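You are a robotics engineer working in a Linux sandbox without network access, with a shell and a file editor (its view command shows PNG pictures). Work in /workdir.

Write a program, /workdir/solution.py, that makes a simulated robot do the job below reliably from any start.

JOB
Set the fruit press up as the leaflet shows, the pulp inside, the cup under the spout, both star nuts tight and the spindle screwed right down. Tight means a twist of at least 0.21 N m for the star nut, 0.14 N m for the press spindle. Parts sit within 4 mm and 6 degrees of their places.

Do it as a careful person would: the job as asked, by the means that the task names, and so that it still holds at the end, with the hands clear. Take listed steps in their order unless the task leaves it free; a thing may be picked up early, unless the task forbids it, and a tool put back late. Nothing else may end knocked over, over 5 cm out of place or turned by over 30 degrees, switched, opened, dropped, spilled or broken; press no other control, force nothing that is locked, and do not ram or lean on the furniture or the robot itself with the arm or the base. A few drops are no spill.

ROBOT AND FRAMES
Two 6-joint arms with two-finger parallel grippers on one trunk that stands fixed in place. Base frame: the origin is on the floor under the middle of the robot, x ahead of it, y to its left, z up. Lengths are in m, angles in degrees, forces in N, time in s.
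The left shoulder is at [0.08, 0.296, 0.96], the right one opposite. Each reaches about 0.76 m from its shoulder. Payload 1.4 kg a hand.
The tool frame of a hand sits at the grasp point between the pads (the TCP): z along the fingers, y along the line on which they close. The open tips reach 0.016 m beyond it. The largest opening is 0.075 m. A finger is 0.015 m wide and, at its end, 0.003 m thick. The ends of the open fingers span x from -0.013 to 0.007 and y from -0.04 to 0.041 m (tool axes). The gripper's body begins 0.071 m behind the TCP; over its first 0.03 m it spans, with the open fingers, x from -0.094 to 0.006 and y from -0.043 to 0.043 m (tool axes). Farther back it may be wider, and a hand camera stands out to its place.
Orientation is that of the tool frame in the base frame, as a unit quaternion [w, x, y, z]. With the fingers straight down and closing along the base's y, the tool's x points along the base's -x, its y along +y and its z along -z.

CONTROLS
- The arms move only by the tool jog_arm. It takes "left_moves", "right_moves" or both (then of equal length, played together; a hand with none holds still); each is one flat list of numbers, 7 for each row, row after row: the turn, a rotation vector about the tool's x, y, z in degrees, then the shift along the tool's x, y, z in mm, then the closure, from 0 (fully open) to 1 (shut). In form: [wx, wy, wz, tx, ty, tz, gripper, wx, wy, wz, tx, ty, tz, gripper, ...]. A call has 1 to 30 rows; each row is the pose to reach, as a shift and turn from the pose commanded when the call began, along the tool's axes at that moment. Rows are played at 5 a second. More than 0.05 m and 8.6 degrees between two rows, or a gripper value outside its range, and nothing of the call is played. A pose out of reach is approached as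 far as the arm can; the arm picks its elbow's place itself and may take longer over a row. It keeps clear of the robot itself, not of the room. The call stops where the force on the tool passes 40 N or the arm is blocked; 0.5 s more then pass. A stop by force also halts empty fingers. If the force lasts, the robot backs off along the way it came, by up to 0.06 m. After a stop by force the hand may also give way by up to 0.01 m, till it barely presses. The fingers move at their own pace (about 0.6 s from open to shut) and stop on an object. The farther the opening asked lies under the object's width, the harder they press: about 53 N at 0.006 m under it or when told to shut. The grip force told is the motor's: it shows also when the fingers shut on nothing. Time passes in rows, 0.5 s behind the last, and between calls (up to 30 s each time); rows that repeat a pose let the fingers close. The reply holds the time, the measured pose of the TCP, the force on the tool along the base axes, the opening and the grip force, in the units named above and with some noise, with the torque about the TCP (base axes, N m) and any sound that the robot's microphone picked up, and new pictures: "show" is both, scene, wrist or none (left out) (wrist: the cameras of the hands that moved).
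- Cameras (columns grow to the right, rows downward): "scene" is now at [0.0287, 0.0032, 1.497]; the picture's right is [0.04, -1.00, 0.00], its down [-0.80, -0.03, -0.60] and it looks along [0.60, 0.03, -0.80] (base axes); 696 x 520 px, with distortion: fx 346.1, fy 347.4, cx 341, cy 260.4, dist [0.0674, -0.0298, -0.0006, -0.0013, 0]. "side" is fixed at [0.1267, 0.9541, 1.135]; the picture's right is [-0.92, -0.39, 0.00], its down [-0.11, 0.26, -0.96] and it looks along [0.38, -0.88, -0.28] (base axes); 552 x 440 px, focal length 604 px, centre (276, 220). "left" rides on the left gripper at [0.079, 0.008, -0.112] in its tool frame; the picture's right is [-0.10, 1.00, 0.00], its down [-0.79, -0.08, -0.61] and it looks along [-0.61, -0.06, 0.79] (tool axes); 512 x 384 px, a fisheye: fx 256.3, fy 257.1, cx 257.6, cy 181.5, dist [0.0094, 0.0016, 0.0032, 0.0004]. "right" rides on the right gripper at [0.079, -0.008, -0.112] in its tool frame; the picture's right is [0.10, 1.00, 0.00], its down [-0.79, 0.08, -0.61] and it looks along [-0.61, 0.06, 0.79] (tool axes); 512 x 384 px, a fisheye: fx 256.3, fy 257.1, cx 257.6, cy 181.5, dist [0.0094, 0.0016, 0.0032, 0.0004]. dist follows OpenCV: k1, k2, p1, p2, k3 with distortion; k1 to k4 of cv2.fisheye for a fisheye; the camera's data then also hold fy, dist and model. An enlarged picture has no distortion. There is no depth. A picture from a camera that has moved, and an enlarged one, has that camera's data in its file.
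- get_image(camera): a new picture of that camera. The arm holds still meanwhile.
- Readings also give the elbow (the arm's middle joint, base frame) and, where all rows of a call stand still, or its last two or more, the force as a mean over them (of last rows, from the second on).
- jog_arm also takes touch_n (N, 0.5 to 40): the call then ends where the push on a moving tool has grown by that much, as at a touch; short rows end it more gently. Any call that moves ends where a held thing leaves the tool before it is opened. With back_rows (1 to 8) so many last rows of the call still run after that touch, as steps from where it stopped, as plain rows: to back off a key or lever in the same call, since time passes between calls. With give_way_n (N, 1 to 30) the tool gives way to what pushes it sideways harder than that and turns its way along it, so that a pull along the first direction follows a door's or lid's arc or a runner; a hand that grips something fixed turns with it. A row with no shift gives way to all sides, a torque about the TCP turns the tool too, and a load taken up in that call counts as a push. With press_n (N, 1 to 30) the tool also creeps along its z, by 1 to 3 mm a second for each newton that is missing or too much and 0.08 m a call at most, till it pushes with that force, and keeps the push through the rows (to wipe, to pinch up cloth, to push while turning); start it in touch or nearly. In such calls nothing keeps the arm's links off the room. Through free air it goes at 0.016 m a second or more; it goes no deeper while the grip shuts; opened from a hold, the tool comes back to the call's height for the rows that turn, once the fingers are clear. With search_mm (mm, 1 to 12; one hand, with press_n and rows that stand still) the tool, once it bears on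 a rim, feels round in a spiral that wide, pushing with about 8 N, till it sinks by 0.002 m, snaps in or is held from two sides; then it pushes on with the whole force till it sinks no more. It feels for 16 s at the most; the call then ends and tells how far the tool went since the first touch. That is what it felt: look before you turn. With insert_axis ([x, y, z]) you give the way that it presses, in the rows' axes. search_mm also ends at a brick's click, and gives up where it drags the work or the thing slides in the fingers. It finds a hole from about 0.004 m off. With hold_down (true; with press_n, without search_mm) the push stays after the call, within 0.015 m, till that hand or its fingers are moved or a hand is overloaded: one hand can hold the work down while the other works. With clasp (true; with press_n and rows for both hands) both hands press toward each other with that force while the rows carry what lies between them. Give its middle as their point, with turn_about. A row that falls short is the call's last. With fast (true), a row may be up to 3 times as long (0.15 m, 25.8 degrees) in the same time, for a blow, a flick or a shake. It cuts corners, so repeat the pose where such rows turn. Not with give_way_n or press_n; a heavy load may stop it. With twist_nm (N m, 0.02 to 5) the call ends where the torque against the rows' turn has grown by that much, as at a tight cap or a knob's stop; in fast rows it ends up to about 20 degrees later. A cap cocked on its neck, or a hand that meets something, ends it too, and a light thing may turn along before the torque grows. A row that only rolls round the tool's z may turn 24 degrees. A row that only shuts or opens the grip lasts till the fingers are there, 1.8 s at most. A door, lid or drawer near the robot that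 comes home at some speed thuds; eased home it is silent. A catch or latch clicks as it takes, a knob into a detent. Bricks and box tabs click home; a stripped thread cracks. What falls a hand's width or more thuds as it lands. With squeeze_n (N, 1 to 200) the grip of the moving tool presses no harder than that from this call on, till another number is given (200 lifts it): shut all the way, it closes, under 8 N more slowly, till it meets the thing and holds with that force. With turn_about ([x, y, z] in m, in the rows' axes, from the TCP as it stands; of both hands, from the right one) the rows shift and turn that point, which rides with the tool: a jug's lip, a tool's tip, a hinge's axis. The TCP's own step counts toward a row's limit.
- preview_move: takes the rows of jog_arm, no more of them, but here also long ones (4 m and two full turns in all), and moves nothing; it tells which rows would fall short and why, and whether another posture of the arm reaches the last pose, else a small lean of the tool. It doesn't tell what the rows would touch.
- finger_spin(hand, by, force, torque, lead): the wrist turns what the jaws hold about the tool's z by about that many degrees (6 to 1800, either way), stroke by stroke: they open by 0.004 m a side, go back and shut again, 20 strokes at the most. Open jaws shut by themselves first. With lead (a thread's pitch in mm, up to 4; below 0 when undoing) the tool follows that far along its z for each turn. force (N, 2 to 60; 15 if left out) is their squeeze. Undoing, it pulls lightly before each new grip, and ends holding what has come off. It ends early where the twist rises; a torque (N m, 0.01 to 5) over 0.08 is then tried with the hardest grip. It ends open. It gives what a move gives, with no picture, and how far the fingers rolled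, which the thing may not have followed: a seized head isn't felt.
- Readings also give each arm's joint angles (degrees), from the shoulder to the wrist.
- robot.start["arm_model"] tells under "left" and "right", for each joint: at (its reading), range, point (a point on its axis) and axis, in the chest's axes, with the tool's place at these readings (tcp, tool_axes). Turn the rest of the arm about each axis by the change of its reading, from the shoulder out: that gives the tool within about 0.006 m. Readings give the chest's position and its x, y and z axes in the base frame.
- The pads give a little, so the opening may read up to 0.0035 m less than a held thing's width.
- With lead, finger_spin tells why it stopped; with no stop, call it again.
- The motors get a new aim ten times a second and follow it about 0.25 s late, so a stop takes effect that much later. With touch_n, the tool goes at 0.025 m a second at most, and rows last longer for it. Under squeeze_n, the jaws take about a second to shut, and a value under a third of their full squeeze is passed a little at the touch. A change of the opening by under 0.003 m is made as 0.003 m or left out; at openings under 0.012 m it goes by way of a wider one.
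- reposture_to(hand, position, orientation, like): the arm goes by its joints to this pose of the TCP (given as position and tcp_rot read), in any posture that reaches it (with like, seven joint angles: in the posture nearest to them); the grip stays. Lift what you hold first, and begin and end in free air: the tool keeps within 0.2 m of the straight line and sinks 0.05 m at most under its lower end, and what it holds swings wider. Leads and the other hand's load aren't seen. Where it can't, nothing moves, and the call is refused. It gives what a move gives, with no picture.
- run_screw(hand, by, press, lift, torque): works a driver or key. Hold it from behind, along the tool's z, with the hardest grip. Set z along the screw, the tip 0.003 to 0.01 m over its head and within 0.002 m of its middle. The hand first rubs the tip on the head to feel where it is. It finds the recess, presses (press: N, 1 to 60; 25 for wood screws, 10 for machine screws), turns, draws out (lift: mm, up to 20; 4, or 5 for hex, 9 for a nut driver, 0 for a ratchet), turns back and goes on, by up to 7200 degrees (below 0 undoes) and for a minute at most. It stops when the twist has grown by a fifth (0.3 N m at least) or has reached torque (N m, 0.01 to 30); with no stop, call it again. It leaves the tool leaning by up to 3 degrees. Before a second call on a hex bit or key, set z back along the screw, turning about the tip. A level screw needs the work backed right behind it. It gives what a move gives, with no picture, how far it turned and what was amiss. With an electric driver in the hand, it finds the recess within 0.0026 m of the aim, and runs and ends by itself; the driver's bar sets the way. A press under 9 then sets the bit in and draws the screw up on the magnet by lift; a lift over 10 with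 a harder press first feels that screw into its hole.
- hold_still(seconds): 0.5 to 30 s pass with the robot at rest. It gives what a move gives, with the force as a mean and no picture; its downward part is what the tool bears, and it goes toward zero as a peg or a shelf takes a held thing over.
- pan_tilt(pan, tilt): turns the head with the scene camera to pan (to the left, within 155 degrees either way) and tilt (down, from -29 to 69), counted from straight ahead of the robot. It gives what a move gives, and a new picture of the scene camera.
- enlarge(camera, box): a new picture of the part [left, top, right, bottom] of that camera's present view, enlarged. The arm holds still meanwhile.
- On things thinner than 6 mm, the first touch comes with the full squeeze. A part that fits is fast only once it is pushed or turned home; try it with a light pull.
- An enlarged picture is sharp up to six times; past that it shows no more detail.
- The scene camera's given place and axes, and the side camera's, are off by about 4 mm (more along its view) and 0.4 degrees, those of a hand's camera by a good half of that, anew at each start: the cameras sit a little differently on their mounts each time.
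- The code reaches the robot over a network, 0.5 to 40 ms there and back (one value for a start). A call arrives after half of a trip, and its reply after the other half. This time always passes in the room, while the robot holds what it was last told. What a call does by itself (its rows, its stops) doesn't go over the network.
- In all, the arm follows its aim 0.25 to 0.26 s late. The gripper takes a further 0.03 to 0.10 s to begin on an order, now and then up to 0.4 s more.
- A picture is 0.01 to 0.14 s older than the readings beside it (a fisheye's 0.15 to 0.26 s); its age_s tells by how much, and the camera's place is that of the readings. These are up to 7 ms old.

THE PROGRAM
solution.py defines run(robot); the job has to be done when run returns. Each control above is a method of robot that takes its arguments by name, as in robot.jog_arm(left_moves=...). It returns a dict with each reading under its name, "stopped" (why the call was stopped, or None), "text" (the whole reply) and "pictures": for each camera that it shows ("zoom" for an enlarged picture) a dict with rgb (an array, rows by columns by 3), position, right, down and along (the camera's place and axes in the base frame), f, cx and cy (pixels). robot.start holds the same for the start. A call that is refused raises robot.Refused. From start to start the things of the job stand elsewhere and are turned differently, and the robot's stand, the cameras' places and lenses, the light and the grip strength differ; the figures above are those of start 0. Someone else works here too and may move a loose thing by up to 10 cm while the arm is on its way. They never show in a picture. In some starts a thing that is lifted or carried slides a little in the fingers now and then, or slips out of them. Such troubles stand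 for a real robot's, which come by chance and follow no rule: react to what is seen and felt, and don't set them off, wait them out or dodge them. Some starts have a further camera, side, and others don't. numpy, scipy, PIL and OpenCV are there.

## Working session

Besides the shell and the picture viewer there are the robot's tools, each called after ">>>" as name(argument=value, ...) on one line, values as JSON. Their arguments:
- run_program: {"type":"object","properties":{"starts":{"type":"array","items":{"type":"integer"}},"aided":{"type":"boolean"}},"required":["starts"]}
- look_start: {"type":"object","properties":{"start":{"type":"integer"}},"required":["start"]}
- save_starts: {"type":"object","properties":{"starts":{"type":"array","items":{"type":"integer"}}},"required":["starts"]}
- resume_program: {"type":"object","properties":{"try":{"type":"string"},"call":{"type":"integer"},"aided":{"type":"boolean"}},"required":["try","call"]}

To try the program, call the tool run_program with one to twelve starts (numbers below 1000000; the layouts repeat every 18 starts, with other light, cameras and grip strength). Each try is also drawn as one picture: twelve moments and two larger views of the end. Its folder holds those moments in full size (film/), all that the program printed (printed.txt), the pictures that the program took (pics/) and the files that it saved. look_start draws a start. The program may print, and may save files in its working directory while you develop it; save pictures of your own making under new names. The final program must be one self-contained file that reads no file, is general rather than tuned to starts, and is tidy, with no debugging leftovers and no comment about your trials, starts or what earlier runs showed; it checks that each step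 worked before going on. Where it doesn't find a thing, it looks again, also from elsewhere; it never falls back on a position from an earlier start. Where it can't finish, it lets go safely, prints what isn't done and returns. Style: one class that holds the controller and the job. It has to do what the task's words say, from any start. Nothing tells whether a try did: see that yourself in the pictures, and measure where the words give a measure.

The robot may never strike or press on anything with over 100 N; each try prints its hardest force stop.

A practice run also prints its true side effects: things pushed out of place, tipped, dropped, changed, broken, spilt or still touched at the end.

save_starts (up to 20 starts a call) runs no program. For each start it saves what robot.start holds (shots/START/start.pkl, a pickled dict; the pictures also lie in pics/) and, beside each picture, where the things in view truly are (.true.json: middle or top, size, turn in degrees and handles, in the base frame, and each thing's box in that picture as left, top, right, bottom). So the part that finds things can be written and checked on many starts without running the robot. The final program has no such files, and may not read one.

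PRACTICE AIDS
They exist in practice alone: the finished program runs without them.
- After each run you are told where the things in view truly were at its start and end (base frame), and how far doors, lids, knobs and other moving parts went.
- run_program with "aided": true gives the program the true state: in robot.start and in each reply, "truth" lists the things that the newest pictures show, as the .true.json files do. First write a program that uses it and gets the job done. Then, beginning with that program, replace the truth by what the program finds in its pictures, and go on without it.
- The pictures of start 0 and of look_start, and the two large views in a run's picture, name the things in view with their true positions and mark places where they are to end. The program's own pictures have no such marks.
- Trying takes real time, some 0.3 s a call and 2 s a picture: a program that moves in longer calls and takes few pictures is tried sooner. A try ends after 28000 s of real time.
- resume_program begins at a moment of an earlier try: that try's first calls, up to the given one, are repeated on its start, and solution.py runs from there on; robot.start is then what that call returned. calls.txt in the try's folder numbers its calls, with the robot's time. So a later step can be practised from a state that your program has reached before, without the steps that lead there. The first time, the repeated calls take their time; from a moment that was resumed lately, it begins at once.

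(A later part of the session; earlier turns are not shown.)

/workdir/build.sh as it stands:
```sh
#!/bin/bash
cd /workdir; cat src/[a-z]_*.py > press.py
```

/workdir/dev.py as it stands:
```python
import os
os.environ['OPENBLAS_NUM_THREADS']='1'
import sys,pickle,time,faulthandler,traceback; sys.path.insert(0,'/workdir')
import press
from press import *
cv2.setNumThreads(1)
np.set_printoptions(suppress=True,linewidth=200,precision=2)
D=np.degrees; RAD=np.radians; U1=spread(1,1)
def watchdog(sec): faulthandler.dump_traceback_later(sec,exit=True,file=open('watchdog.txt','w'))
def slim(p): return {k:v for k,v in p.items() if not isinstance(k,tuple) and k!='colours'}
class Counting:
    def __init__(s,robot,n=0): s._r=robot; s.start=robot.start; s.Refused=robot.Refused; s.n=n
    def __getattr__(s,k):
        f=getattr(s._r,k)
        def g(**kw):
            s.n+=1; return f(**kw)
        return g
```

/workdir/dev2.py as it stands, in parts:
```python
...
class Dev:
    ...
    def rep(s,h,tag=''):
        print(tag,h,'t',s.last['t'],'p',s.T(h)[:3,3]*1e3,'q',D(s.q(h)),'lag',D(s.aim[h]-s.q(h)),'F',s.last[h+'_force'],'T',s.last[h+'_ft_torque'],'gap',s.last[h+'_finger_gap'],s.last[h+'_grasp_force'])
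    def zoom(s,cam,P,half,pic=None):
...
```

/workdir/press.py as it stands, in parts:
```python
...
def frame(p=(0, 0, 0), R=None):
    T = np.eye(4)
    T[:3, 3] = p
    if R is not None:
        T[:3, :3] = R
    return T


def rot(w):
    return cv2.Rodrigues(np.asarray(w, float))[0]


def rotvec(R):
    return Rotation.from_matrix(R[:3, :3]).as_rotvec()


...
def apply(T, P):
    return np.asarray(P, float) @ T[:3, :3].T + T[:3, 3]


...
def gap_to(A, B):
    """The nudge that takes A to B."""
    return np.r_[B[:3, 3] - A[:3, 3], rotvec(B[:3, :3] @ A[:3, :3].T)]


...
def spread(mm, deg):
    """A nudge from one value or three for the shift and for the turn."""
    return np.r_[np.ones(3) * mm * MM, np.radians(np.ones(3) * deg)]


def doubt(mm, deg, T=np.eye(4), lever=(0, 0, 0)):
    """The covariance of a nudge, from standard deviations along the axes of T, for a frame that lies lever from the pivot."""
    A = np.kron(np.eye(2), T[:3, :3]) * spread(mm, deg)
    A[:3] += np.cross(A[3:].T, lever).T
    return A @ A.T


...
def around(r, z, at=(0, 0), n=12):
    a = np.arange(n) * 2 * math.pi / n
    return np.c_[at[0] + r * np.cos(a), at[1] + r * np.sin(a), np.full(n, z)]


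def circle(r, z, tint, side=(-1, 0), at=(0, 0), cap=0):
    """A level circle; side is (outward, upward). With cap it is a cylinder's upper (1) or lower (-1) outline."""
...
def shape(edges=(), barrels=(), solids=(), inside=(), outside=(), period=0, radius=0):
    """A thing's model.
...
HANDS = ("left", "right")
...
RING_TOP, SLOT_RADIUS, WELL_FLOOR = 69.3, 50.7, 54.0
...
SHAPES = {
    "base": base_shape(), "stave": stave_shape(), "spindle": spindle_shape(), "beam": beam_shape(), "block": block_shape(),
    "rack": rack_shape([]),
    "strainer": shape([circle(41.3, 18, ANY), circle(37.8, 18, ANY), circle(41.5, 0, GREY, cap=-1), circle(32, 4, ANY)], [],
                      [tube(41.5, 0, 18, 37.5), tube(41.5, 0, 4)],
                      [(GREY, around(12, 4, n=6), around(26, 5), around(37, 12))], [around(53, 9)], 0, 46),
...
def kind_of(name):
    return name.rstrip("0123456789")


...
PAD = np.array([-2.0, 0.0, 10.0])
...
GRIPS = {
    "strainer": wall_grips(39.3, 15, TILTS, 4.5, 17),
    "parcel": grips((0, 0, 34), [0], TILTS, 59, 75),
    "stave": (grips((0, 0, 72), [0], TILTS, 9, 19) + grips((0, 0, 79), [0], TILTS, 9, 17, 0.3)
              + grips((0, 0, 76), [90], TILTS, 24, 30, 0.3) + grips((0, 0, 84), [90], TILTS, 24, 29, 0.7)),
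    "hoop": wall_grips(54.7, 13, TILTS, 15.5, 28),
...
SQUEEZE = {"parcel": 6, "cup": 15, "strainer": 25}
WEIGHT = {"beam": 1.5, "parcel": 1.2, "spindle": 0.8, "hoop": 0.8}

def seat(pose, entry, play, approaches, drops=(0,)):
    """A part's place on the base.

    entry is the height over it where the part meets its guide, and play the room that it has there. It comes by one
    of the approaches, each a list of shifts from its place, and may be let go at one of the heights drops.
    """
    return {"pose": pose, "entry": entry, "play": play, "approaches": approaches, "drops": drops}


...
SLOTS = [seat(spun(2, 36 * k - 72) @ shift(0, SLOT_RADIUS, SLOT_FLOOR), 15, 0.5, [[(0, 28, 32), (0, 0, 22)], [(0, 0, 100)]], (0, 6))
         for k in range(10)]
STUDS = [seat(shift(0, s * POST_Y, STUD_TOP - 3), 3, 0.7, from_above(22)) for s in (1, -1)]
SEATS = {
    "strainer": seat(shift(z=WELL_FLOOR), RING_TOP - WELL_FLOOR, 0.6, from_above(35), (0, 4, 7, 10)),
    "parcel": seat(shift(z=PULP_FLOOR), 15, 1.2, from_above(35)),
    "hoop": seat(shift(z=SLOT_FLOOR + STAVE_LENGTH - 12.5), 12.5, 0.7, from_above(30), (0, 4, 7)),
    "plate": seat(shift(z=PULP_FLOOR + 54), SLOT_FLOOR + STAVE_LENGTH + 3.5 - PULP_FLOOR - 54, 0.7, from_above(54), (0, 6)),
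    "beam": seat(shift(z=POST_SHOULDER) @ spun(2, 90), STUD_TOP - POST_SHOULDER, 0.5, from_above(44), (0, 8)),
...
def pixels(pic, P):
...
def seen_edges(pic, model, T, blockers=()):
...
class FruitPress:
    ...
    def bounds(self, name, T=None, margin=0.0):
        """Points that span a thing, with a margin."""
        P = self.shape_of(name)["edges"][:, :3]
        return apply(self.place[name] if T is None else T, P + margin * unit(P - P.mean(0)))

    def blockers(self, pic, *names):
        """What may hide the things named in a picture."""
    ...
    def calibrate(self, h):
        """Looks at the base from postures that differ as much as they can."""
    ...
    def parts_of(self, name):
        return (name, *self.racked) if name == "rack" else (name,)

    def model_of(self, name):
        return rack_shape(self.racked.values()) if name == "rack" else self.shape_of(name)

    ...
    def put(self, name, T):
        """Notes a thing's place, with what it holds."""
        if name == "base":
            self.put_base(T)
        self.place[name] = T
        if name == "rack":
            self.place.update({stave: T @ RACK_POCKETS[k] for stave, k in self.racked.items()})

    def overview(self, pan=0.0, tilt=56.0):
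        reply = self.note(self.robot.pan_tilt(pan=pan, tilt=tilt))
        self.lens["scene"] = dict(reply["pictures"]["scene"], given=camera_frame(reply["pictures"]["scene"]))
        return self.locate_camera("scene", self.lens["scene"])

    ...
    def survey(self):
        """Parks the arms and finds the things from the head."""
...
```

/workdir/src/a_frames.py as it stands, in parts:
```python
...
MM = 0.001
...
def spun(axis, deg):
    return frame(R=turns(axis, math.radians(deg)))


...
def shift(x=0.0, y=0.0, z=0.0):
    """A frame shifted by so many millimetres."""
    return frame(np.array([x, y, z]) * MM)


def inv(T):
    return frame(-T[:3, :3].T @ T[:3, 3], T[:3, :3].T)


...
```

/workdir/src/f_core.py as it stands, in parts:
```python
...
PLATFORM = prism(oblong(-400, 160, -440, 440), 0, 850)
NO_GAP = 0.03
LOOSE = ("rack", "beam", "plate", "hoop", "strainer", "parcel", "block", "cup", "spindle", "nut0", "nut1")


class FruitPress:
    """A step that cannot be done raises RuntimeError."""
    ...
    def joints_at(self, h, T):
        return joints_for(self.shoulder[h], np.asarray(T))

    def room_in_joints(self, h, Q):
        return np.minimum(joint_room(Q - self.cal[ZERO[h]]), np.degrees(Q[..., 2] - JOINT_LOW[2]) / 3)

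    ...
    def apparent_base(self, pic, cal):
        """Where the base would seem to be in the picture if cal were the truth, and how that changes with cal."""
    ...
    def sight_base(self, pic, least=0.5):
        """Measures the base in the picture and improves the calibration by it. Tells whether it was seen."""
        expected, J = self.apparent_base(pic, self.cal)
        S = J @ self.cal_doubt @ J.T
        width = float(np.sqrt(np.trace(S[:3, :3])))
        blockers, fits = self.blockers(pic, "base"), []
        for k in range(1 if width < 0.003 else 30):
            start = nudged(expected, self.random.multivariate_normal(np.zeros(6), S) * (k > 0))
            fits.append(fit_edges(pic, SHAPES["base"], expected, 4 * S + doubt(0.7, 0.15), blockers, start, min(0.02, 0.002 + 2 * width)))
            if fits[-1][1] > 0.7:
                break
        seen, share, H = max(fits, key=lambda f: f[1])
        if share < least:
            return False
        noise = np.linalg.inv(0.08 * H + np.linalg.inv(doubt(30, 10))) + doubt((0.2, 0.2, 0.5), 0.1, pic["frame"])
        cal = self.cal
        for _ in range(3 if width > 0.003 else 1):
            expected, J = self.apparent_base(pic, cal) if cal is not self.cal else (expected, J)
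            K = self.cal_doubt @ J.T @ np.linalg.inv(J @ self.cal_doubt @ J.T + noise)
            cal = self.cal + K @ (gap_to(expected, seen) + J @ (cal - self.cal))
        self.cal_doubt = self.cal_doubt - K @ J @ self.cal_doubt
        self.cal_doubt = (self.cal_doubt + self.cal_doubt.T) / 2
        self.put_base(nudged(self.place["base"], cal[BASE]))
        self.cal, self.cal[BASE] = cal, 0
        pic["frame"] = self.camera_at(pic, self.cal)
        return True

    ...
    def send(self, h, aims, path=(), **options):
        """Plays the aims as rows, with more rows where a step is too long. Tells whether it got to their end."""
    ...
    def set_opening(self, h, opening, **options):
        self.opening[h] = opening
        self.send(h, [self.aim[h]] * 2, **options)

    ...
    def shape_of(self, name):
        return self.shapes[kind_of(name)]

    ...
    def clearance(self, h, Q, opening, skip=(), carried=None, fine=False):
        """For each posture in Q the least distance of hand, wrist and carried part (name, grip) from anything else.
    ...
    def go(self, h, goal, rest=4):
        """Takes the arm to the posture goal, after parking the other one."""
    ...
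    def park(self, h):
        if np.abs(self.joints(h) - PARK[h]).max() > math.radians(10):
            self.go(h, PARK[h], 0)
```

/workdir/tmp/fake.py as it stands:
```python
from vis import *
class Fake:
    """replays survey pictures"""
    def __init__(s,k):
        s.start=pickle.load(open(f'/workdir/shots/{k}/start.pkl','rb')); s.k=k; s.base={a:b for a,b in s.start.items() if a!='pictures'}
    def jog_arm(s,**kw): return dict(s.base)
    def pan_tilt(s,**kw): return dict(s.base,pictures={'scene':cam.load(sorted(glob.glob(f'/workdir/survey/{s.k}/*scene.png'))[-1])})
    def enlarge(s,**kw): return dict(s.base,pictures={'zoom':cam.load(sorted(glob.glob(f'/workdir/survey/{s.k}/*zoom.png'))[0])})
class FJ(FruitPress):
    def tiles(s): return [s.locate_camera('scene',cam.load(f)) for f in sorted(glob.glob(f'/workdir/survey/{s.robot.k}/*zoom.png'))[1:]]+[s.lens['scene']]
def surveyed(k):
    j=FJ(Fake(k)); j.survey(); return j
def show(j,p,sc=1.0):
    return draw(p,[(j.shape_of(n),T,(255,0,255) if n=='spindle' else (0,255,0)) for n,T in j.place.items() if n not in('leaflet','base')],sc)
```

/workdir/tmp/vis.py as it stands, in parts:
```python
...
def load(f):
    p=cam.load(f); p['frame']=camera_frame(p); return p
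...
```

View /workdir/tmp/m.png

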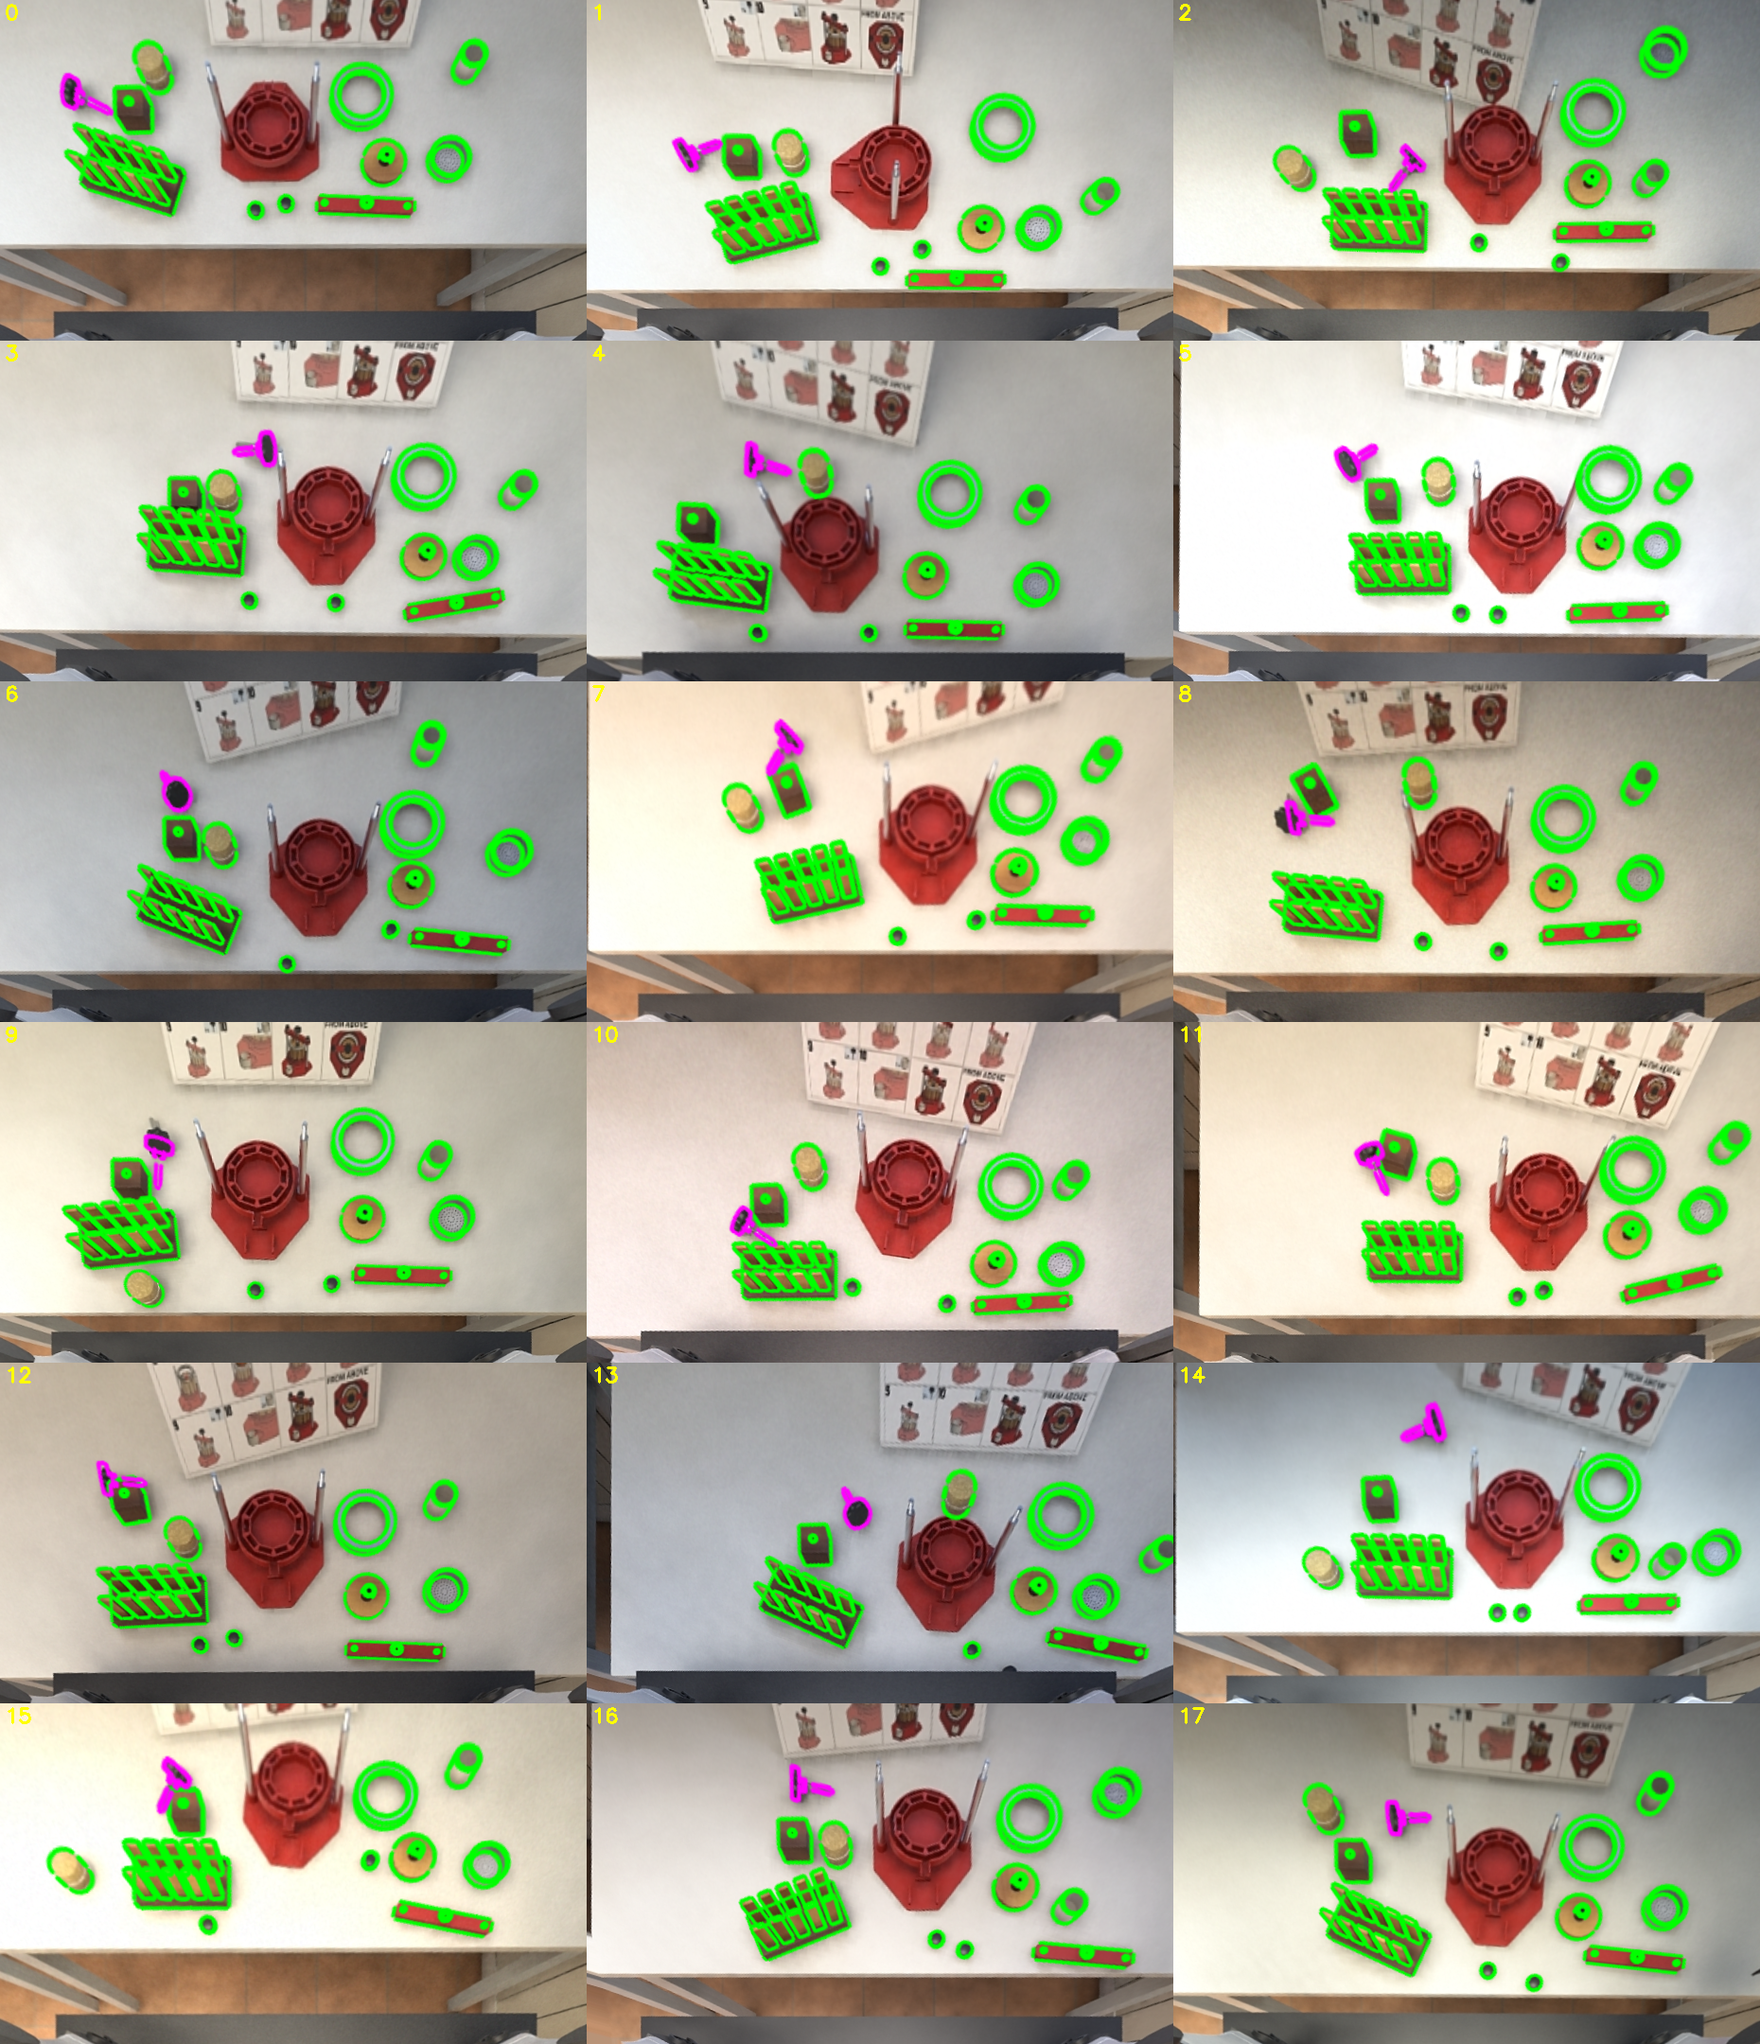

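```bash
cd /workdir && cat > src/h_plan.py <<'E'

    # ------------------------------------------------------------ choosing grips

    def turnings(self, name):
        """The turns about its own axis that make no difference to a thing."""
        return np.array([spun(2, a) for a in np.arange(0, 360, self.shape_of(name)["period"] or 15)])

    def efforts(self, h, tools, openings, skip=()):
        """How awkward each way is, from near limits and near things; infinite where it cannot be gone.

        tools holds the tool's frames as [way, stop], and openings the jaws' opening on each way.
        """
        Q = self.joints_at(h, tools)
        room = self.room_in_joints(h, Q).min(1) - 2
        clear = np.where(room > 0, NO_GAP, 0)
        for stop, opening in itertools.product(range(Q.shape[1]), set(openings)):
            ways = np.flatnonzero((clear > 0) & (openings == opening))
            if len(ways):
                clear[ways] = np.minimum(clear[ways], self.clearance(h, Q[ways, stop], opening, skip, fine=True))
        return np.where(clear > 0, 3 / (room.clip(0) + 0.5) + 3 / (clear.clip(0) / MM + 0.5), np.inf)

    def holds(self, h, name, options, stops, skip=()):
        """For each grip the least effort of holding the thing at all the frames stops, and the turn that gives it."""
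        turnings, poses = self.turnings(name), np.array([g["pose"] for g in options])
        tools = np.array(stops)[None, None] @ turnings[None, :, None] @ poses[:, None, None]
        openings = np.repeat([g["opening"] for g in options], len(turnings))
        effort = self.efforts(h, tools.reshape(-1, len(stops), 4, 4), openings, skip).reshape(len(options), -1)
        return effort.min(1), turnings[effort.argmin(1)]

    def ways_to_take(self, h, name, T, options):
        """The grips with which the hand can take the thing from T."""
        effort, turn = self.holds(h, name, options, [T, raised(T, HOVER / 2), raised(T, HOVER)])
        return [{"hand": h, "grip": g, "take": t, "effort": e + g["cost"]} for g, e, t in zip(options, effort, turn) if e < np.inf]

    def ways_to_put(self, h, name, target, options):
        """For each grip the easiest way to put the thing in its place, or None."""
        best, T = [None] * len(options), self.target_frame(target)
        for approach, drop in itertools.product(target["approaches"], target["drops"]) if options else ():
            corners = np.array([*approach, (0, 0, drop)], float)
            stops = [T @ shift(*p) for p in (*corners[::-1], *(corners[1:] + corners[:-1]) / 2)]
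            effort, turn = self.holds(h, name, options, stops, [name])
            for i, e in enumerate(effort + 0.06 * drop):
                if e < (best[i]["effort"] if best[i] else np.inf):
                    best[i] = {"effort": e, "put": turn[i], "approach": approach, "drop": drop}
        return best

    def target_frame(self, target):
        return target["pose"] if target.get("on table") else self.place["base"] @ target["pose"]

    def plans(self, name, target, T=None, hands=HANDS):
        """The ways to take a thing from T and put it in its place with one grip, the easiest first."""
        found = []
        for h in hands:
            takes = self.ways_to_take(h, name, self.place[name] if T is None else T, GRIPS[kind_of(name)])
            puts = self.ways_to_put(h, name, target, [way["grip"] for way in takes])
            found += [{**take, **put, "effort": take["effort"] + put["effort"]} for take, put in zip(takes, puts) if put]
        return sorted(found, key=lambda plan: plan["effort"])
E
python - <<'E'
s=open('src/a_frames.py').read()
s=s.replace('''def inv(T):''','''def raised(T, mm):
    return shift(z=mm) @ T


def inv(T):''')
open('src/a_frames.py','w').write(s)
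s=open('src/f_core.py').read()
s=s.replace('NO_GAP = 0.03\n','NO_GAP = 0.03\nHOVER = 44.0\n')
open('src/f_core.py','w').write(s)
E
./build.sh; cat > tmp/off.py <<'E'
from fake import *
from multiprocessing import Pool
cv2.setNumThreads(1)
FOUND=pickle.load(open('/workdir/tmp/found.pkl','rb'))
def world(k):
    j=FruitPress(Fake(k)); pl,j.shapes['leaflet'],j.ground,j.table=FOUND[k]; j.place=dict(pl); j.racked={f"stave{k}":k for k in range(10)}; j.calibrated=set(HANDS); return j
def tilt_of(g): return round(math.degrees(math.atan2(np.hypot(*g['pose'][:2,2]),-g['pose'][2,2])))
def say(P): return '--' if not P else f"{P[0]['hand'][0]}{tilt_of(P[0]['grip'])}{'e' if P[0]['grip']['width']==24 else ''}/{P[0]['drop']}:{P[0]['effort']:.1f}"
def sit(j,n,t): j.seated[n]=t['pose']; j.racked.pop(n,None); j.place[n]=j.place['base']@t['pose']
E
cat > tmp/t1.py <<'E'
from off import *
def one(k):
    t=time.time(); j=world(k); o=f"{k} {j.place['base'][:2,3].round(2)} "
    for n in ('strainer','parcel'): o+=n[:3]+' '+say(j.plans(n,SEATS[n]))+' '; sit(j,n,SEATS[n])
    o+='\n   free '+' '.join(say(j.plans('stave2',S)) for S in SLOTS)+'\n   full '
    keep=dict(j.place)
    for i,S in enumerate(SLOTS):
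        j.place=dict(keep); j.place.update({f'stave{10+m}':j.place['base']@SLOTS[m]['pose'] for m in range(10) if m!=i}); o+=say(j.plans('stave2',S))+' '
    j.place=keep; o+='\n   '
    for i in range(10): sit(j,f'stave{i}',SLOTS[i])
    for n in ('hoop','plate','beam','nut0','nut1','spindle','cup'):
        S=STUDS[int(n[3])] if n[:3]=='nut' else SEATS[n]; o+=n[:4]+' '+say(j.plans(n,S))+' '; sit(j,n,S)
    return o+str(round(time.time()-t))
for o in Pool(2).map(one,range(18)): print(o)
E
OPENBLAS_NUM_THREADS=1 timeout 500 python tmp/t1.py
```

```text
0 [0.54 0.05] str r48/10:2.5 par l42/0:1.0 
   free l60e/0:1.9 l24/6:2.4 l54/0:1.5 l36/0:0.9 l18/0:1.0 l30/0:0.8 l36/0:0.8 l54/0:1.6 l60e/0:1.9 l60e/0:1.9
   full -- l24/6:2.4 l48/6:2.3 l24/0:1.1 l18/0:1.2 l18/0:1.1 l24/0:1.2 l48/6:2.4 -- -- 
   hoop r42/0:1.0 plat r42/0:1.2 beam l48/0:3.0 nut0 l36/0:1.0 nut1 r48/0:1.0 spin l96/0:1.9 cup -- 6
1 [ 0.46 -0.03] str r0/10:1.6 par l24/0:0.7 
   free l18/0:0.8 l0/0:0.8 l54/0:1.5 l18/0:1.0 l30/0:1.0 r54/0:1.6 r54/0:1.6 l60/0:1.7 l36/0:0.8 l30/0:0.8
   full l18/0:0.9 l12/0:1.1 l48/6:2.3 l18/0:1.0 l30/0:1.3 r54/6:3.3 r54/6:3.4 l54/6:3.3 l30/0:1.3 l18/0:1.0 
   hoop r30/0:0.8 plat r24/0:0.9 beam r24/0:1.2 nut0 r30/0:0.9 nut1 r42/0:1.0 spin l42/0:0.8 cup r36/0:1.6 11
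2 [ 0.51 -0.05] str r48/10:2.9 par l48/0:0.8 
   free l36/0:0.8 l36/0:0.9 r54/0:1.5 r24/6:2.3 r42e/0:2.7 r42e/0:2.6 r42e/0:2.7 r54/0:1.5 r36/0:0.9 r36/0:0.9
   full l30/0:1.3 r30/0:1.4 r48/6:2.3 r24/6:2.3 -- -- l30/6:3.3 l48/6:2.4 r30/0:1.4 r30/0:1.3 
   hoop r36/0:0.8 plat r30/0:1.0 beam r36/0:1.7 nut0 r24/0:0.9 nut1 l42/0:1.0 spin l96/0:1.7 cup r42/0:0.6 10
3 [ 0.46 -0.07] str r0/10:1.6 par l42/0:1.0 
   free l30/0:0.8 l36/0:0.9 r54/0:1.6 l60e/0:2.0 l60e/0:2.0 l42/0:1.6 l24/0:1.7 r54/0:1.6 l12/0:1.0 l30/0:0.9
   full l24/0:1.1 l30/0:1.4 r48/6:2.5 -- r42/6:2.5 l42/6:2.1 l24/0:1.7 l48/6:2.4 l24/0:1.3 l24/0:1.2 
   hoop r6/0:0.7 plat r18/0:0.9 beam r18/0:1.1 nut0 r18/0:0.8 nut1 l30/0:0.9 spin l96/0:2.0 cup r24/0:0.7 11
4 [0.4  0.11] str r0/10:1.7 par l30/0:0.7 
   free l18/0:0.6 l30/0:0.7 l18e/0:1.7 l12/0:0.8 l18/0:0.8 l18/0:0.7 l6/0:0.7 l6e/0:1.5 l30/0:0.7 l6/0:0.6
   full l18/0:0.7 l24/0:0.9 l48/6:2.4 l18/0:0.9 l18/0:1.0 l18/0:0.8 l18/0:0.8 l48/6:2.4 l24/0:0.9 l18/0:0.8 
   hoop r36/0:0.8 plat l18/0:0.9 beam l18/0:1.0 nut0 l24/0:0.9 nut1 l12/0:0.7 spin l84/0:1.6 cup r12/0:1.2 12
5 [ 0.45 -0.11] str r0/10:1.6 par l42/0:0.9 
   free l36/0:0.8 r36/0:0.8 r54/0:1.5 r18/0:1.0 r30/0:0.9 l42/0:1.6 r18/0:1.7 r54/0:1.5 r36/0:0.8 r30/0:0.8
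   full r18/0:1.0 r24/0:1.0 r48/6:2.3 r18/0:1.1 r24/0:1.2 l42/6:2.1 r18/0:1.7 r48/6:2.3 r24/0:1.0 r18/0:1.0 
   hoop r6/0:0.7 plat r12/0:0.8 beam r12/0:1.0 nut0 r12/0:0.8 nut1 r24/0:0.9 spin -- cup r24/0:0.7 13
6 [ 0.44 -0.05] str r0/10:1.6 par l24/0:0.7 
   free l18/0:0.8 l30/0:0.9 r54/0:1.5 l36e/0:2.1 r36/0:1.1 l36/0:1.1 l18/0:1.1 r54/0:1.5 l0/0:0.7 l18/0:0.7
   full l18/0:0.9 l24/0:1.2 r48/6:2.3 r30/6:3.5 r36/0:1.7 l30/0:1.6 l18/0:1.1 r48/6:2.4 l24/0:1.1 l18/0:0.9 
   hoop r0/0:0.7 plat r18/0:0.8 beam r24/0:1.1 nut0 r18/0:0.8 nut1 l24/0:0.9 spin -- cup r54/0:1.1 11
7 [ 0.51 -0.1 ] str r0/10:1.8 par l54/0:0.9 
   free l36/0:0.9 r36/0:0.9 r54/0:1.5 l60e/0:2.0 r36/0:1.5 r42e/0:1.8 r60e/0:1.9 r54/0:1.5 r36/0:0.9 r36/0:0.9
   full r30/0:1.4 r30/0:1.4 r48/6:2.4 r24/0:2.0 r42/6:2.1 -- -- r48/6:2.4 r30/0:1.3 r30/0:1.3 
   hoop r30/0:0.8 plat r24/0:0.9 beam r24/0:1.2 nut0 r24/0:0.9 nut1 r42/0:1.0 spin -- cup r48/0:0.8 11
8 [0.47 0.02] str r0/10:1.6 par l48/0:0.8 
   free l18/0:0.7 l30/0:0.9 r60/0:1.7 l42e/0:1.9 l36e/0:1.8 l30/0:1.1 l18/0:1.0 r60/0:1.7 l6/0:0.7 l12/0:0.7
   full l18/0:0.9 l24/0:1.0 l42/6:3.0 -- -- l30/0:1.5 l18/0:1.0 l42/6:2.9 l24/0:1.0 l18/0:0.9 
   hoop r30/0:0.8 plat r30/0:1.0 beam l48/0:1.3 nut0 r24/0:0.9 nut1 l24/0:0.9 spin l42/0:0.9 cup r48/0:0.7 10
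9 [0.48 0.07] str r6/10:2.1 par l24/0:0.7 
   free l18/0:0.7 l30/0:0.8 l24e/0:2.5 l36e/0:1.8 l36e/0:1.7 l30/0:1.1 l18/0:0.9 l12e/0:1.7 l30/0:0.8 l6/0:0.7
   full l18/0:0.8 l24/0:1.0 l42/6:3.0 -- -- l30/0:1.5 l18/0:0.9 l42/6:3.0 l18/0:1.0 l18/0:0.8 
   hoop r36/0:0.9 plat l36/0:1.1 beam l48/0:1.3 nut0 r36/0:1.0 nut1 l24/0:0.9 spin l84/0:1.4 cup r42/0:0.7 10
10 [ 0.48 -0.05] str r0/10:1.6 par l42/0:0.8 
   free l36/0:0.8 l36/0:0.8 r54/0:1.5 r24/6:2.8 r42/0:1.5 -- l30/6:3.1 l54/0:1.5 l12/0:0.9 r36/0:0.9
   full l24/0:1.1 l30/0:1.3 r48/6:2.3 r24/6:2.8 r42/6:2.0 -- l30/6:3.1 l48/6:2.3 l24/0:1.2 r30/0:1.4 
   hoop r0/0:0.7 plat r24/0:0.9 beam r30/0:1.4 nut0 r18/0:0.8 nut1 l36/0:1.0 spin l54/0:1.0 cup r24/0:0.6 12
11 [ 0.45 -0.15] str r0/10:1.7 par r42/0:0.7 
   free r24/0:0.9 r36/0:0.8 r54/0:1.5 r18/0:1.1 r30/0:1.0 r36e/0:1.7 r18/0:1.3 r54/0:1.5 r36/0:0.8 r30/0:0.8
   full r18/0:1.0 r24/0:1.0 r48/6:2.3 r18/0:1.1 r24/0:1.2 -- r18/0:1.3 r48/6:2.3 r24/0:1.0 r18/0:1.0 
   hoop r6/0:0.7 plat r12/0:0.8 beam r12/0:0.9 nut0 r12/0:0.7 nut1 r24/0:0.9 spin -- cup r54/0:1.0 13
12 [0.46 0.04] str r0/10:1.7 par l24/0:0.7 
   free l18/0:0.7 l30/0:0.8 r60/0:1.7 l36e/0:1.8 l36e/0:1.7 l36/0:1.2 l18/0:1.0 l12e/0:1.7 l12/0:0.7 l12/0:0.7
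   full l18/0:0.8 l24/0:1.0 l48/6:2.7 -- -- l36/0:1.6 l18/0:1.0 l48/6:2.7 l24/0:1.0 l18/0:0.8 
   hoop r30/0:0.8 plat r30/0:1.0 beam l48/0:1.2 nut0 r30/0:0.9 nut1 l12/0:0.8 spin l60/0:1.0 cup r24/0:0.7 11
13 [ 0.41 -0.14] str r0/10:1.6 par r24/0:0.7 
   free r24/0:0.8 r36/0:0.8 r54/0:1.5 r18/0:1.0 r24/0:0.8 r30/0:0.9 r18/0:1.1 r54/0:1.5 r36/0:0.8 r30/0:0.8
   full r18/0:1.0 r24/0:1.0 r48/6:2.3 r18/0:1.0 r24/0:1.1 r18/0:1.2 r18/0:1.1 r48/6:2.3 r24/0:1.0 r18/0:1.0 
   hoop r6/0:0.6 plat r6/0:0.7 beam r12/0:0.9 nut0 r12/0:0.7 nut1 r24/0:0.9 spin l60/0:2.9 cup r18/0:0.8 12
14 [ 0.5 -0.1] str r0/10:1.8 par l54/0:0.9 
   free l36/0:0.9 r36/0:0.9 r54/0:1.5 l60e/0:2.0 r36/0:1.3 r60e/0:1.9 r60e/0:1.9 r54/0:1.5 r36/0:0.9 r36/0:0.9
   full r30/0:1.5 r30/0:1.5 r48/6:2.4 r30/6:3.3 r36/0:2.0 -- -- r48/6:2.4 r30/0:1.5 r30/0:1.4 
   hoop r24/0:0.8 plat r24/0:0.9 beam r24/0:1.1 nut0 r24/0:0.9 nut1 r42/0:1.0 spin -- cup r42/0:0.6 11
15 [0.63 0.  ] str r48/10:2.6 par l54/0:0.9 
   free l54/0:1.6 l48/0:1.2 r60/0:1.8 l72e/0:2.7 l66e/0:2.3 r72e/0:3.1 r72e/0:3.0 l54/0:1.8 r60/0:1.7 r60/0:1.7
   full l48/6:3.2 l42/6:2.5 r54/6:3.6 -- -- -- -- l48/6:3.2 r54/6:3.5 r54/6:3.5 
   hoop r48/0:1.3 plat r48/0:1.6 beam -- nut0 r48/0:1.1 nut1 l48/0:1.2 spin -- cup r48/0:0.9 6
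16 [ 0.54 -0.09] str r48/10:2.5 par r42/0:1.1 
   free l48/0:1.0 l48/0:1.1 r60/0:1.7 l60e/0:2.1 r60e/0:1.9 r60e/0:1.9 r60e/0:1.9 l54/0:1.6 r54/0:1.6 r54/0:1.6
   full l42/6:2.0 l42/6:2.3 r54/6:3.3 -- -- -- -- l48/6:2.6 r54/6:3.3 r54/6:3.3 
   hoop r36/0:0.9 plat r30/0:1.0 beam r48/0:3.6 nut0 r30/0:0.9 nut1 r48/0:1.0 spin l84/0:3.6 cup r42/0:0.6 8
17 [ 0.47 -0.06] str r0/10:1.6 par l42/0:0.8 
   free l30/0:0.9 r36/0:0.9 r54/0:1.5 r24/0:2.0 r36/0:1.1 l42/0:1.9 l24/0:1.8 r54/0:1.5 l12/0:0.8 r36/0:0.8
   full l24/0:1.1 r30/0:1.3 r48/6:2.3 r24/0:2.0 r30/0:1.4 l42/6:2.4 l24/0:1.8 r48/6:2.4 l24/0:1.2 l18/0:1.1 
   hoop r6/0:0.7 plat r18/0:0.9 beam r24/0:1.2 nut0 r18/0:0.8 nut1 l36/0:0.9 spin l66/0:1.7 cup r48/0:0.8 11
```

```bash
cd /workdir && cat > src/i_handle.py <<'E'

    # ------------------------------------------------------------ taking and putting

    def close(self, h, squeeze):
        """Shuts the jaws until they stand still; gives their gap."""
        self.opening[h] = 0.0
        for _ in range(6):
            before = self.gap(h)
            self.send(h, [self.aim[h]] * 2, squeeze_n=squeeze)
            if self.last[h + "_grasp_force"] > 0.6 * min(squeeze, 30) or abs(self.gap(h) - before) < 0.2:
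                break
        return self.gap(h)

    def look_at(self, h, name, covariance=doubt((6, 6, 0.8), (0.3, 0.3, 3))):
        """Measures a thing on the table with the hand's camera. Tells whether it is there."""
        pic = self.picture(h, self.bounds(name, margin=0.02))
        whole = "rack" if name in self.racked else name
        T, share = self.measure(pic, whole, self.place[whole], covariance)
        if share > 0.5:
            self.put(whole, T)
        return share > 0.5

    def take(self, name, plan):
        """Takes a thing up. Tells whether the hand holds it."""
        h, grip = plan["hand"], plan["grip"]

        def goal():
            return self.place[name] @ plan["take"] @ grip["pose"]

        self.opening[h] = grip["opening"]
        self.go(h, self.joints_at(h, raised(goal(), HOVER)))
        if not self.look_at(h, name):
            return False
        self.glide(h, raised(goal(), HOVER - 12), rest=0)
        self.glide(h, goal(), 9)
        self.settle(h, goal() @ shift(*PAD), spread((1.5, 1.5, 1.2), 2), shift(*PAD))
        off = inv(self.tool(h) @ shift(*PAD)) @ goal() @ shift(*PAD)
        gap = self.close(h, SQUEEZE.get(kind_of(name), 40))
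        if not -5 < gap - grip["width"] < 3:
            self.set_opening(h, grip["opening"])
            self.glide(h, raised(self.tool(h), HOVER), rest=0)
            return False
        off = frame(off[:3, 3] * [1, 0, 1], rot(rotvec(off) * [0, 1, 0]))
        self.held = {"name": name, "hand": h, "weight": WEIGHT.get(kind_of(name), 0.3), "gap": gap, "kind of grip": grip,
                     "grip": shift(*PAD) @ off @ inv(grip["pose"] @ shift(*PAD))}
        for register in (self.place, self.racked, self.seated):
            register.pop(name, None)
        self.glide(h, raised(self.tool(h), HOVER), 10, rest=0, free=False)
        return True

    def held_frame(self):
        return self.tool(self.held["hand"]) @ self.held["grip"]

    def look_in_hand(self, around_it, loose=1.0):
        """Measures the press and the held thing in one picture that also shows the points around_it."""
        h, name = self.held["hand"], self.held["name"]
        pic = self.picture(h, np.vstack([self.bounds(name, self.held_frame(), 0.005), around_it]))
        seen = self.sight_base(pic)
        tool, prior = self.tool(h), self.held_frame()
        covariance = doubt(loose * np.array([1.5, 1.0, 1.5]), loose * np.array([1, 2.5, 1]), tool, prior[:3, 3] - apply(tool, PAD * MM))
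        T, share = self.measure(pic, name, prior, covariance)
        if share > 0.5:
            self.held["grip"] = inv(tool) @ T
        return seen and share > 0.5

    def lower(self, target, plan):
        """Brings the held thing into its place. Tells whether it got there."""
        h, name = self.held["hand"], self.held["name"]

        def part_at(offset):
            return self.target_frame(target) @ shift(*offset) @ plan["put"]

        def tool_at(offset):
            return part_at(offset) @ inv(self.held["grip"])

        over, rim = (0, 0, target["entry"] + 3), apply(self.place["base"], around(0.062, RING_TOP * MM))
        tolerance = spread((target["play"], target["play"], 1.2), (1.2, 1.2, 1.5 if self.shape_of(name)["period"] else 20))
        self.go(h, self.joints_at(h, tool_at(plan["approach"][0])))
        self.look_in_hand(rim)
        for offset in plan["approach"][1:]:
            self.glide(h, tool_at(offset), 7, rest=0)
        for attempt in range(4):
            self.glide(h, tool_at(over), 7)
            self.look_in_hand(rim, 0.4)
            self.settle(h, part_at(over), tolerance, self.held["grip"])
            for z in (max(plan["drop"], target["entry"] - 6), plan["drop"]):
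                self.glide(h, tool_at((0, 0, z)), 4, free=False, press=0.5)
                short = (self.held_frame()[2, 3] - part_at((0, 0, z))[2, 3]) / MM
                if short > 3:
                    break
            else:
                return True
        return False

    def release(self, T):
        """Lets the held thing go, which then is expected at T, and draws the hand back."""
        h, name = self.held["hand"], self.held["name"]
        self.set_opening(h, self.held["kind of grip"]["opening"])
        self.place[name], self.held = T, None
        self.glide(h, raised(self.tool(h), 30), 9)
E
cat >> dev.py <<'E'
def f1(v): return ' '.join('%.1f'%x for x in np.ravel(v))
class Dev(FruitPress):
    """logs everything"""
    LOG=None; pics=[]
    def log(s,*a): print('[%d %.0fs]'%(s.robot.n,s.last['t']),*a,file=Dev.LOG)
    def picture(s,c,P=None):
        p=super().picture(c,P); p['n']=s.robot.n; return p
    def keep(s,pic,tag,model,T,prior,bl):
        E=seen_edges(pic,model,T,bl); pic.setdefault('marks',[]).append(pixels(pic,apply(T,E[:,:3])))
        im=pic['rgb'][:,:,::-1].copy()
        for U,c in zip(pic['marks'],[(255,255,0),(0,255,0),(255,0,255)]*5):
            for u in U-.5: cv2.circle(im,(int(u[0]*8),int(u[1]*8)),6,c,-1,cv2.LINE_AA,3)
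        os.makedirs('fit',exist_ok=True); cv2.imwrite('fit/%04d.jpg'%pic.get('n',0),im)
        pickle.dump((slim(pic),tag,model,prior,T,bl),open('fit/%04d_%s.pkl'%(pic.get('n',0),tag),'wb'))
    def sight_base(s,pic,*a,**k):
        e,_=s.apparent_base(pic,s.cal); f0=pic['frame']; b0=s.place['base']; ok=super().sight_base(pic,*a,**k)
        s.log('  base',pic['camera'],ok,'share %.2f'%s.share,'moved',f1(gap_to(e,f0@inv(pic['frame'])@s.place['base'])/U1),'| base',f1(gap_to(b0,s.place['base'])[[0,1,2,5]]/U1[[0,1,2,5]]))
        s.keep(pic,'base',s.model_of('base'),s.place['base'],e,s.blockers(pic,*s.parts_of('base'))); return ok
    def measure(s,pic,name,prior,cov,*a,**k):
        T,sh=super().measure(pic,name,prior,cov,*a,**k); s.log('  measure',name,'%.2f'%sh,f1(gap_to(prior,T)/U1))
        s.keep(pic,name,s.model_of(name),T,(prior,cov),s.blockers(pic,*s.parts_of(name))); return T,sh
    def glide(s,h,T,*a,**k):
        pt=s.held['grip'] if s.held else np.eye(4); d=gap_to(s.tool(h),T); ok=super().glide(h,T,*a,**k)
        if k.get('rest',3): s.log('  glide',f1(d[:3]*1e3),'err',f1(gap_to(T@pt,s.tool(h)@pt)/U1),'F',f1(s.last[h+'_force']),s.last['stopped'] or '')
        return ok
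    def settle(s,h,goal,tol,point=np.eye(4),**k):
        n=s.robot.n; e=gap_to(goal,s.tool(h)@point)/U1; ok=super().settle(h,goal,tol,point,**k); s.log('  settle',ok,s.robot.n-n,f1(e),'->',f1(gap_to(goal,s.tool(h)@point)/U1)); return ok
    def close(s,h,sq):
        n=s.robot.n; g=super().close(h,sq); s.log('  close',s.robot.n-n,'gap %.1f'%g,s.last[h+'_grasp_force']); return g
    def note(s,r):
        if r.get('stopped') or 'ound' in r.get('text','').replace('round',''): s.log('  !!',r.get('stopped'),[l for l in r.get('text','').split('\n') if 'ound' in l][:2])
        return super().note(r)
    def save(s,tag):
        d={k:v for k,v in s.__dict__.items() if k!='robot'}; d['lens']={c:slim(p) for c,p in s.lens.items()}
        os.makedirs('ck',exist_ok=True); pickle.dump((d,s.robot.n),open(f'ck/{tag}.pkl','wb')); s.log('CHECKPOINT',tag,'cpu %.0f'%time.process_time())
def boot(robot,cls,ck=None,sec=3000):
    watchdog(sec); Dev.LOG=open('log.txt','w',buffering=1)
    if not ck: return cls(Counting(robot))
    d,n=pickle.load(open('/workdir/runs/'+ck,'rb')); j=cls.__new__(cls); j.__dict__.update(d); j.robot=Counting(robot,n); j.shapes.update(SHAPES); return j
def tilt_of(g): return round(math.degrees(math.atan2(np.hypot(*g['pose'][:2,2]),-g['pose'][2,2])))
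def say(p): return f"{p['hand']} tilt {tilt_of(p['grip'])} w {p['grip']['width']} drop {p['drop']} via {p['approach'][0]} effort {p['effort']:.1f}"
E
python - <<'E'
s=open('src/f_core.py').read()
s=s.replace('''        seen, share, H = max(fits, key=lambda f: f[1])
''','''        seen, share, H = max(fits, key=lambda f: f[1])
        self.share = share
''')
open('src/f_core.py','w').write(s)
E
cat > solution.py <<'E'
import sys; sys.path.insert(0,'/workdir')
from dev import *
def run(robot):
    j=boot(robot,Dev,sec=1500); j.survey(); j.log([n for n in LOOSE if n not in j.place])
    for h in HANDS: j.calibrate(h)
    j.park('right'); pic=j.overview()
    for n in LOOSE:
        if n in j.place:
            T,sh=j.measure(pic,n,j.place[n],doubt((6,6,.3),(.2,.2,3)))
            if sh>.5: j.put(n,T)
    j.save('cal')
    for n,S in (('strainer',SEATS['strainer']),('parcel',SEATS['parcel']),('stave2',SLOTS[5]),('stave7',SLOTS[0])):
        p=j.plans(n,S)[0]; j.log(n,say(p))
        if not j.take(n,p): j.log('not taken'); continue
        ok=j.lower(S,p); j.log('lowered',ok); T=j.target_frame(S); j.release(T); j.seated[n]=S['pose']
        pic=j.picture(p['hand'],j.bounds(n,margin=.04)); j.sight_base(pic); j.measure(pic,n,j.place[n],doubt((1,1,3),2))
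        j.save(n)
    j.park(p['hand']); j.overview(); j.picture('scene',j.bounds('base'))
E
./build.sh; timeout 20 python -c "import dev"
```

```text
(no output)
```

>>> run_program(starts=[4])

```text
start 4: the program ran to its end; ended at 188 s after 80 calls; force stops 0; side effects: none; picture: runs/013_start4/film.png
truly, at the start (base frame, m): press base middle [0.378, 0.113, 0.838], turned -91.0 degrees; oak stave middle [0.314, 0.413, 0.791], turned -97.0 degrees; oak stave middle [0.309, 0.377, 0.791], turned -97.0 degrees; oak stave middle [0.305, 0.341, 0.791], turned -97.0 degrees; oak stave middle [0.301, 0.306, 0.791], turned -97.0 degrees; oak stave middle [0.296, 0.27, 0.791], turned -97.0 degrees; oak stave middle [0.365, 0.406, 0.791], turned -97.0 degrees; oak stave middle [0.361, 0.371, 0.791], turned -97.0 degrees; oak stave middle [0.357, 0.335, 0.791], turned -97.0 degrees; oak stave middle [0.352, 0.299, 0.791], turned -97.0 degrees; oak stave middle [0.348, 0.264, 0.791], turned -97.0 degrees; strainer dish middle [0.33, -0.325, 0.749], turned -179.0 degrees; apple pulp parcel middle [0.552, 0.138, 0.767], turned -56.0 degrees; top hoop middle [0.522, -0.142, 0.748], turned -75.0 degrees; pressing plate middle [0.35, -0.091, 0.757], turned -106.0 degrees; cross beam middle [0.235, -0.151, 0.752], turned -91.0 degrees
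truly, at the end (base frame, m): press base middle [0.378, 0.113, 0.838], turned -91.0 degrees; oak stave middle [0.315, 0.413, 0.791], turned -97.0 degrees; oak stave middle [0.311, 0.377, 0.791], turned -97.0 degrees; oak stave middle [0.359, 0.098, 0.837], turned 108.0 degrees; oak stave middle [0.302, 0.305, 0.791], turned -97.0 degrees; oak stave middle [0.298, 0.27, 0.791], turned -97.0 degrees; oak stave middle [0.367, 0.406, 0.791], turned -97.0 degrees; oak stave middle [0.363, 0.37, 0.791], turned -97.0 degrees; oak stave middle [0.456, 0.127, 0.837], turned 107.0 degrees; oak stave middle [0.354, 0.299, 0.791], turned -97.0 degrees; oak stave middle [0.349, 0.263, 0.791], turned -97.0 degrees; strainer dish middle [0.33, -0.325, 0.749], turned -179.0 degrees; apple pulp parcel middle [0.552, 0.138, 0.767], turned -56.0 degrees; top hoop middle [0.522, -0.142, 0.748], turned -75.0 degrees; pressing plate middle [0.35, -0.091, 0.757], turned -106.0 degrees; cross beam middle [0.235, -0.151, 0.752], turned -91.0 degrees
```

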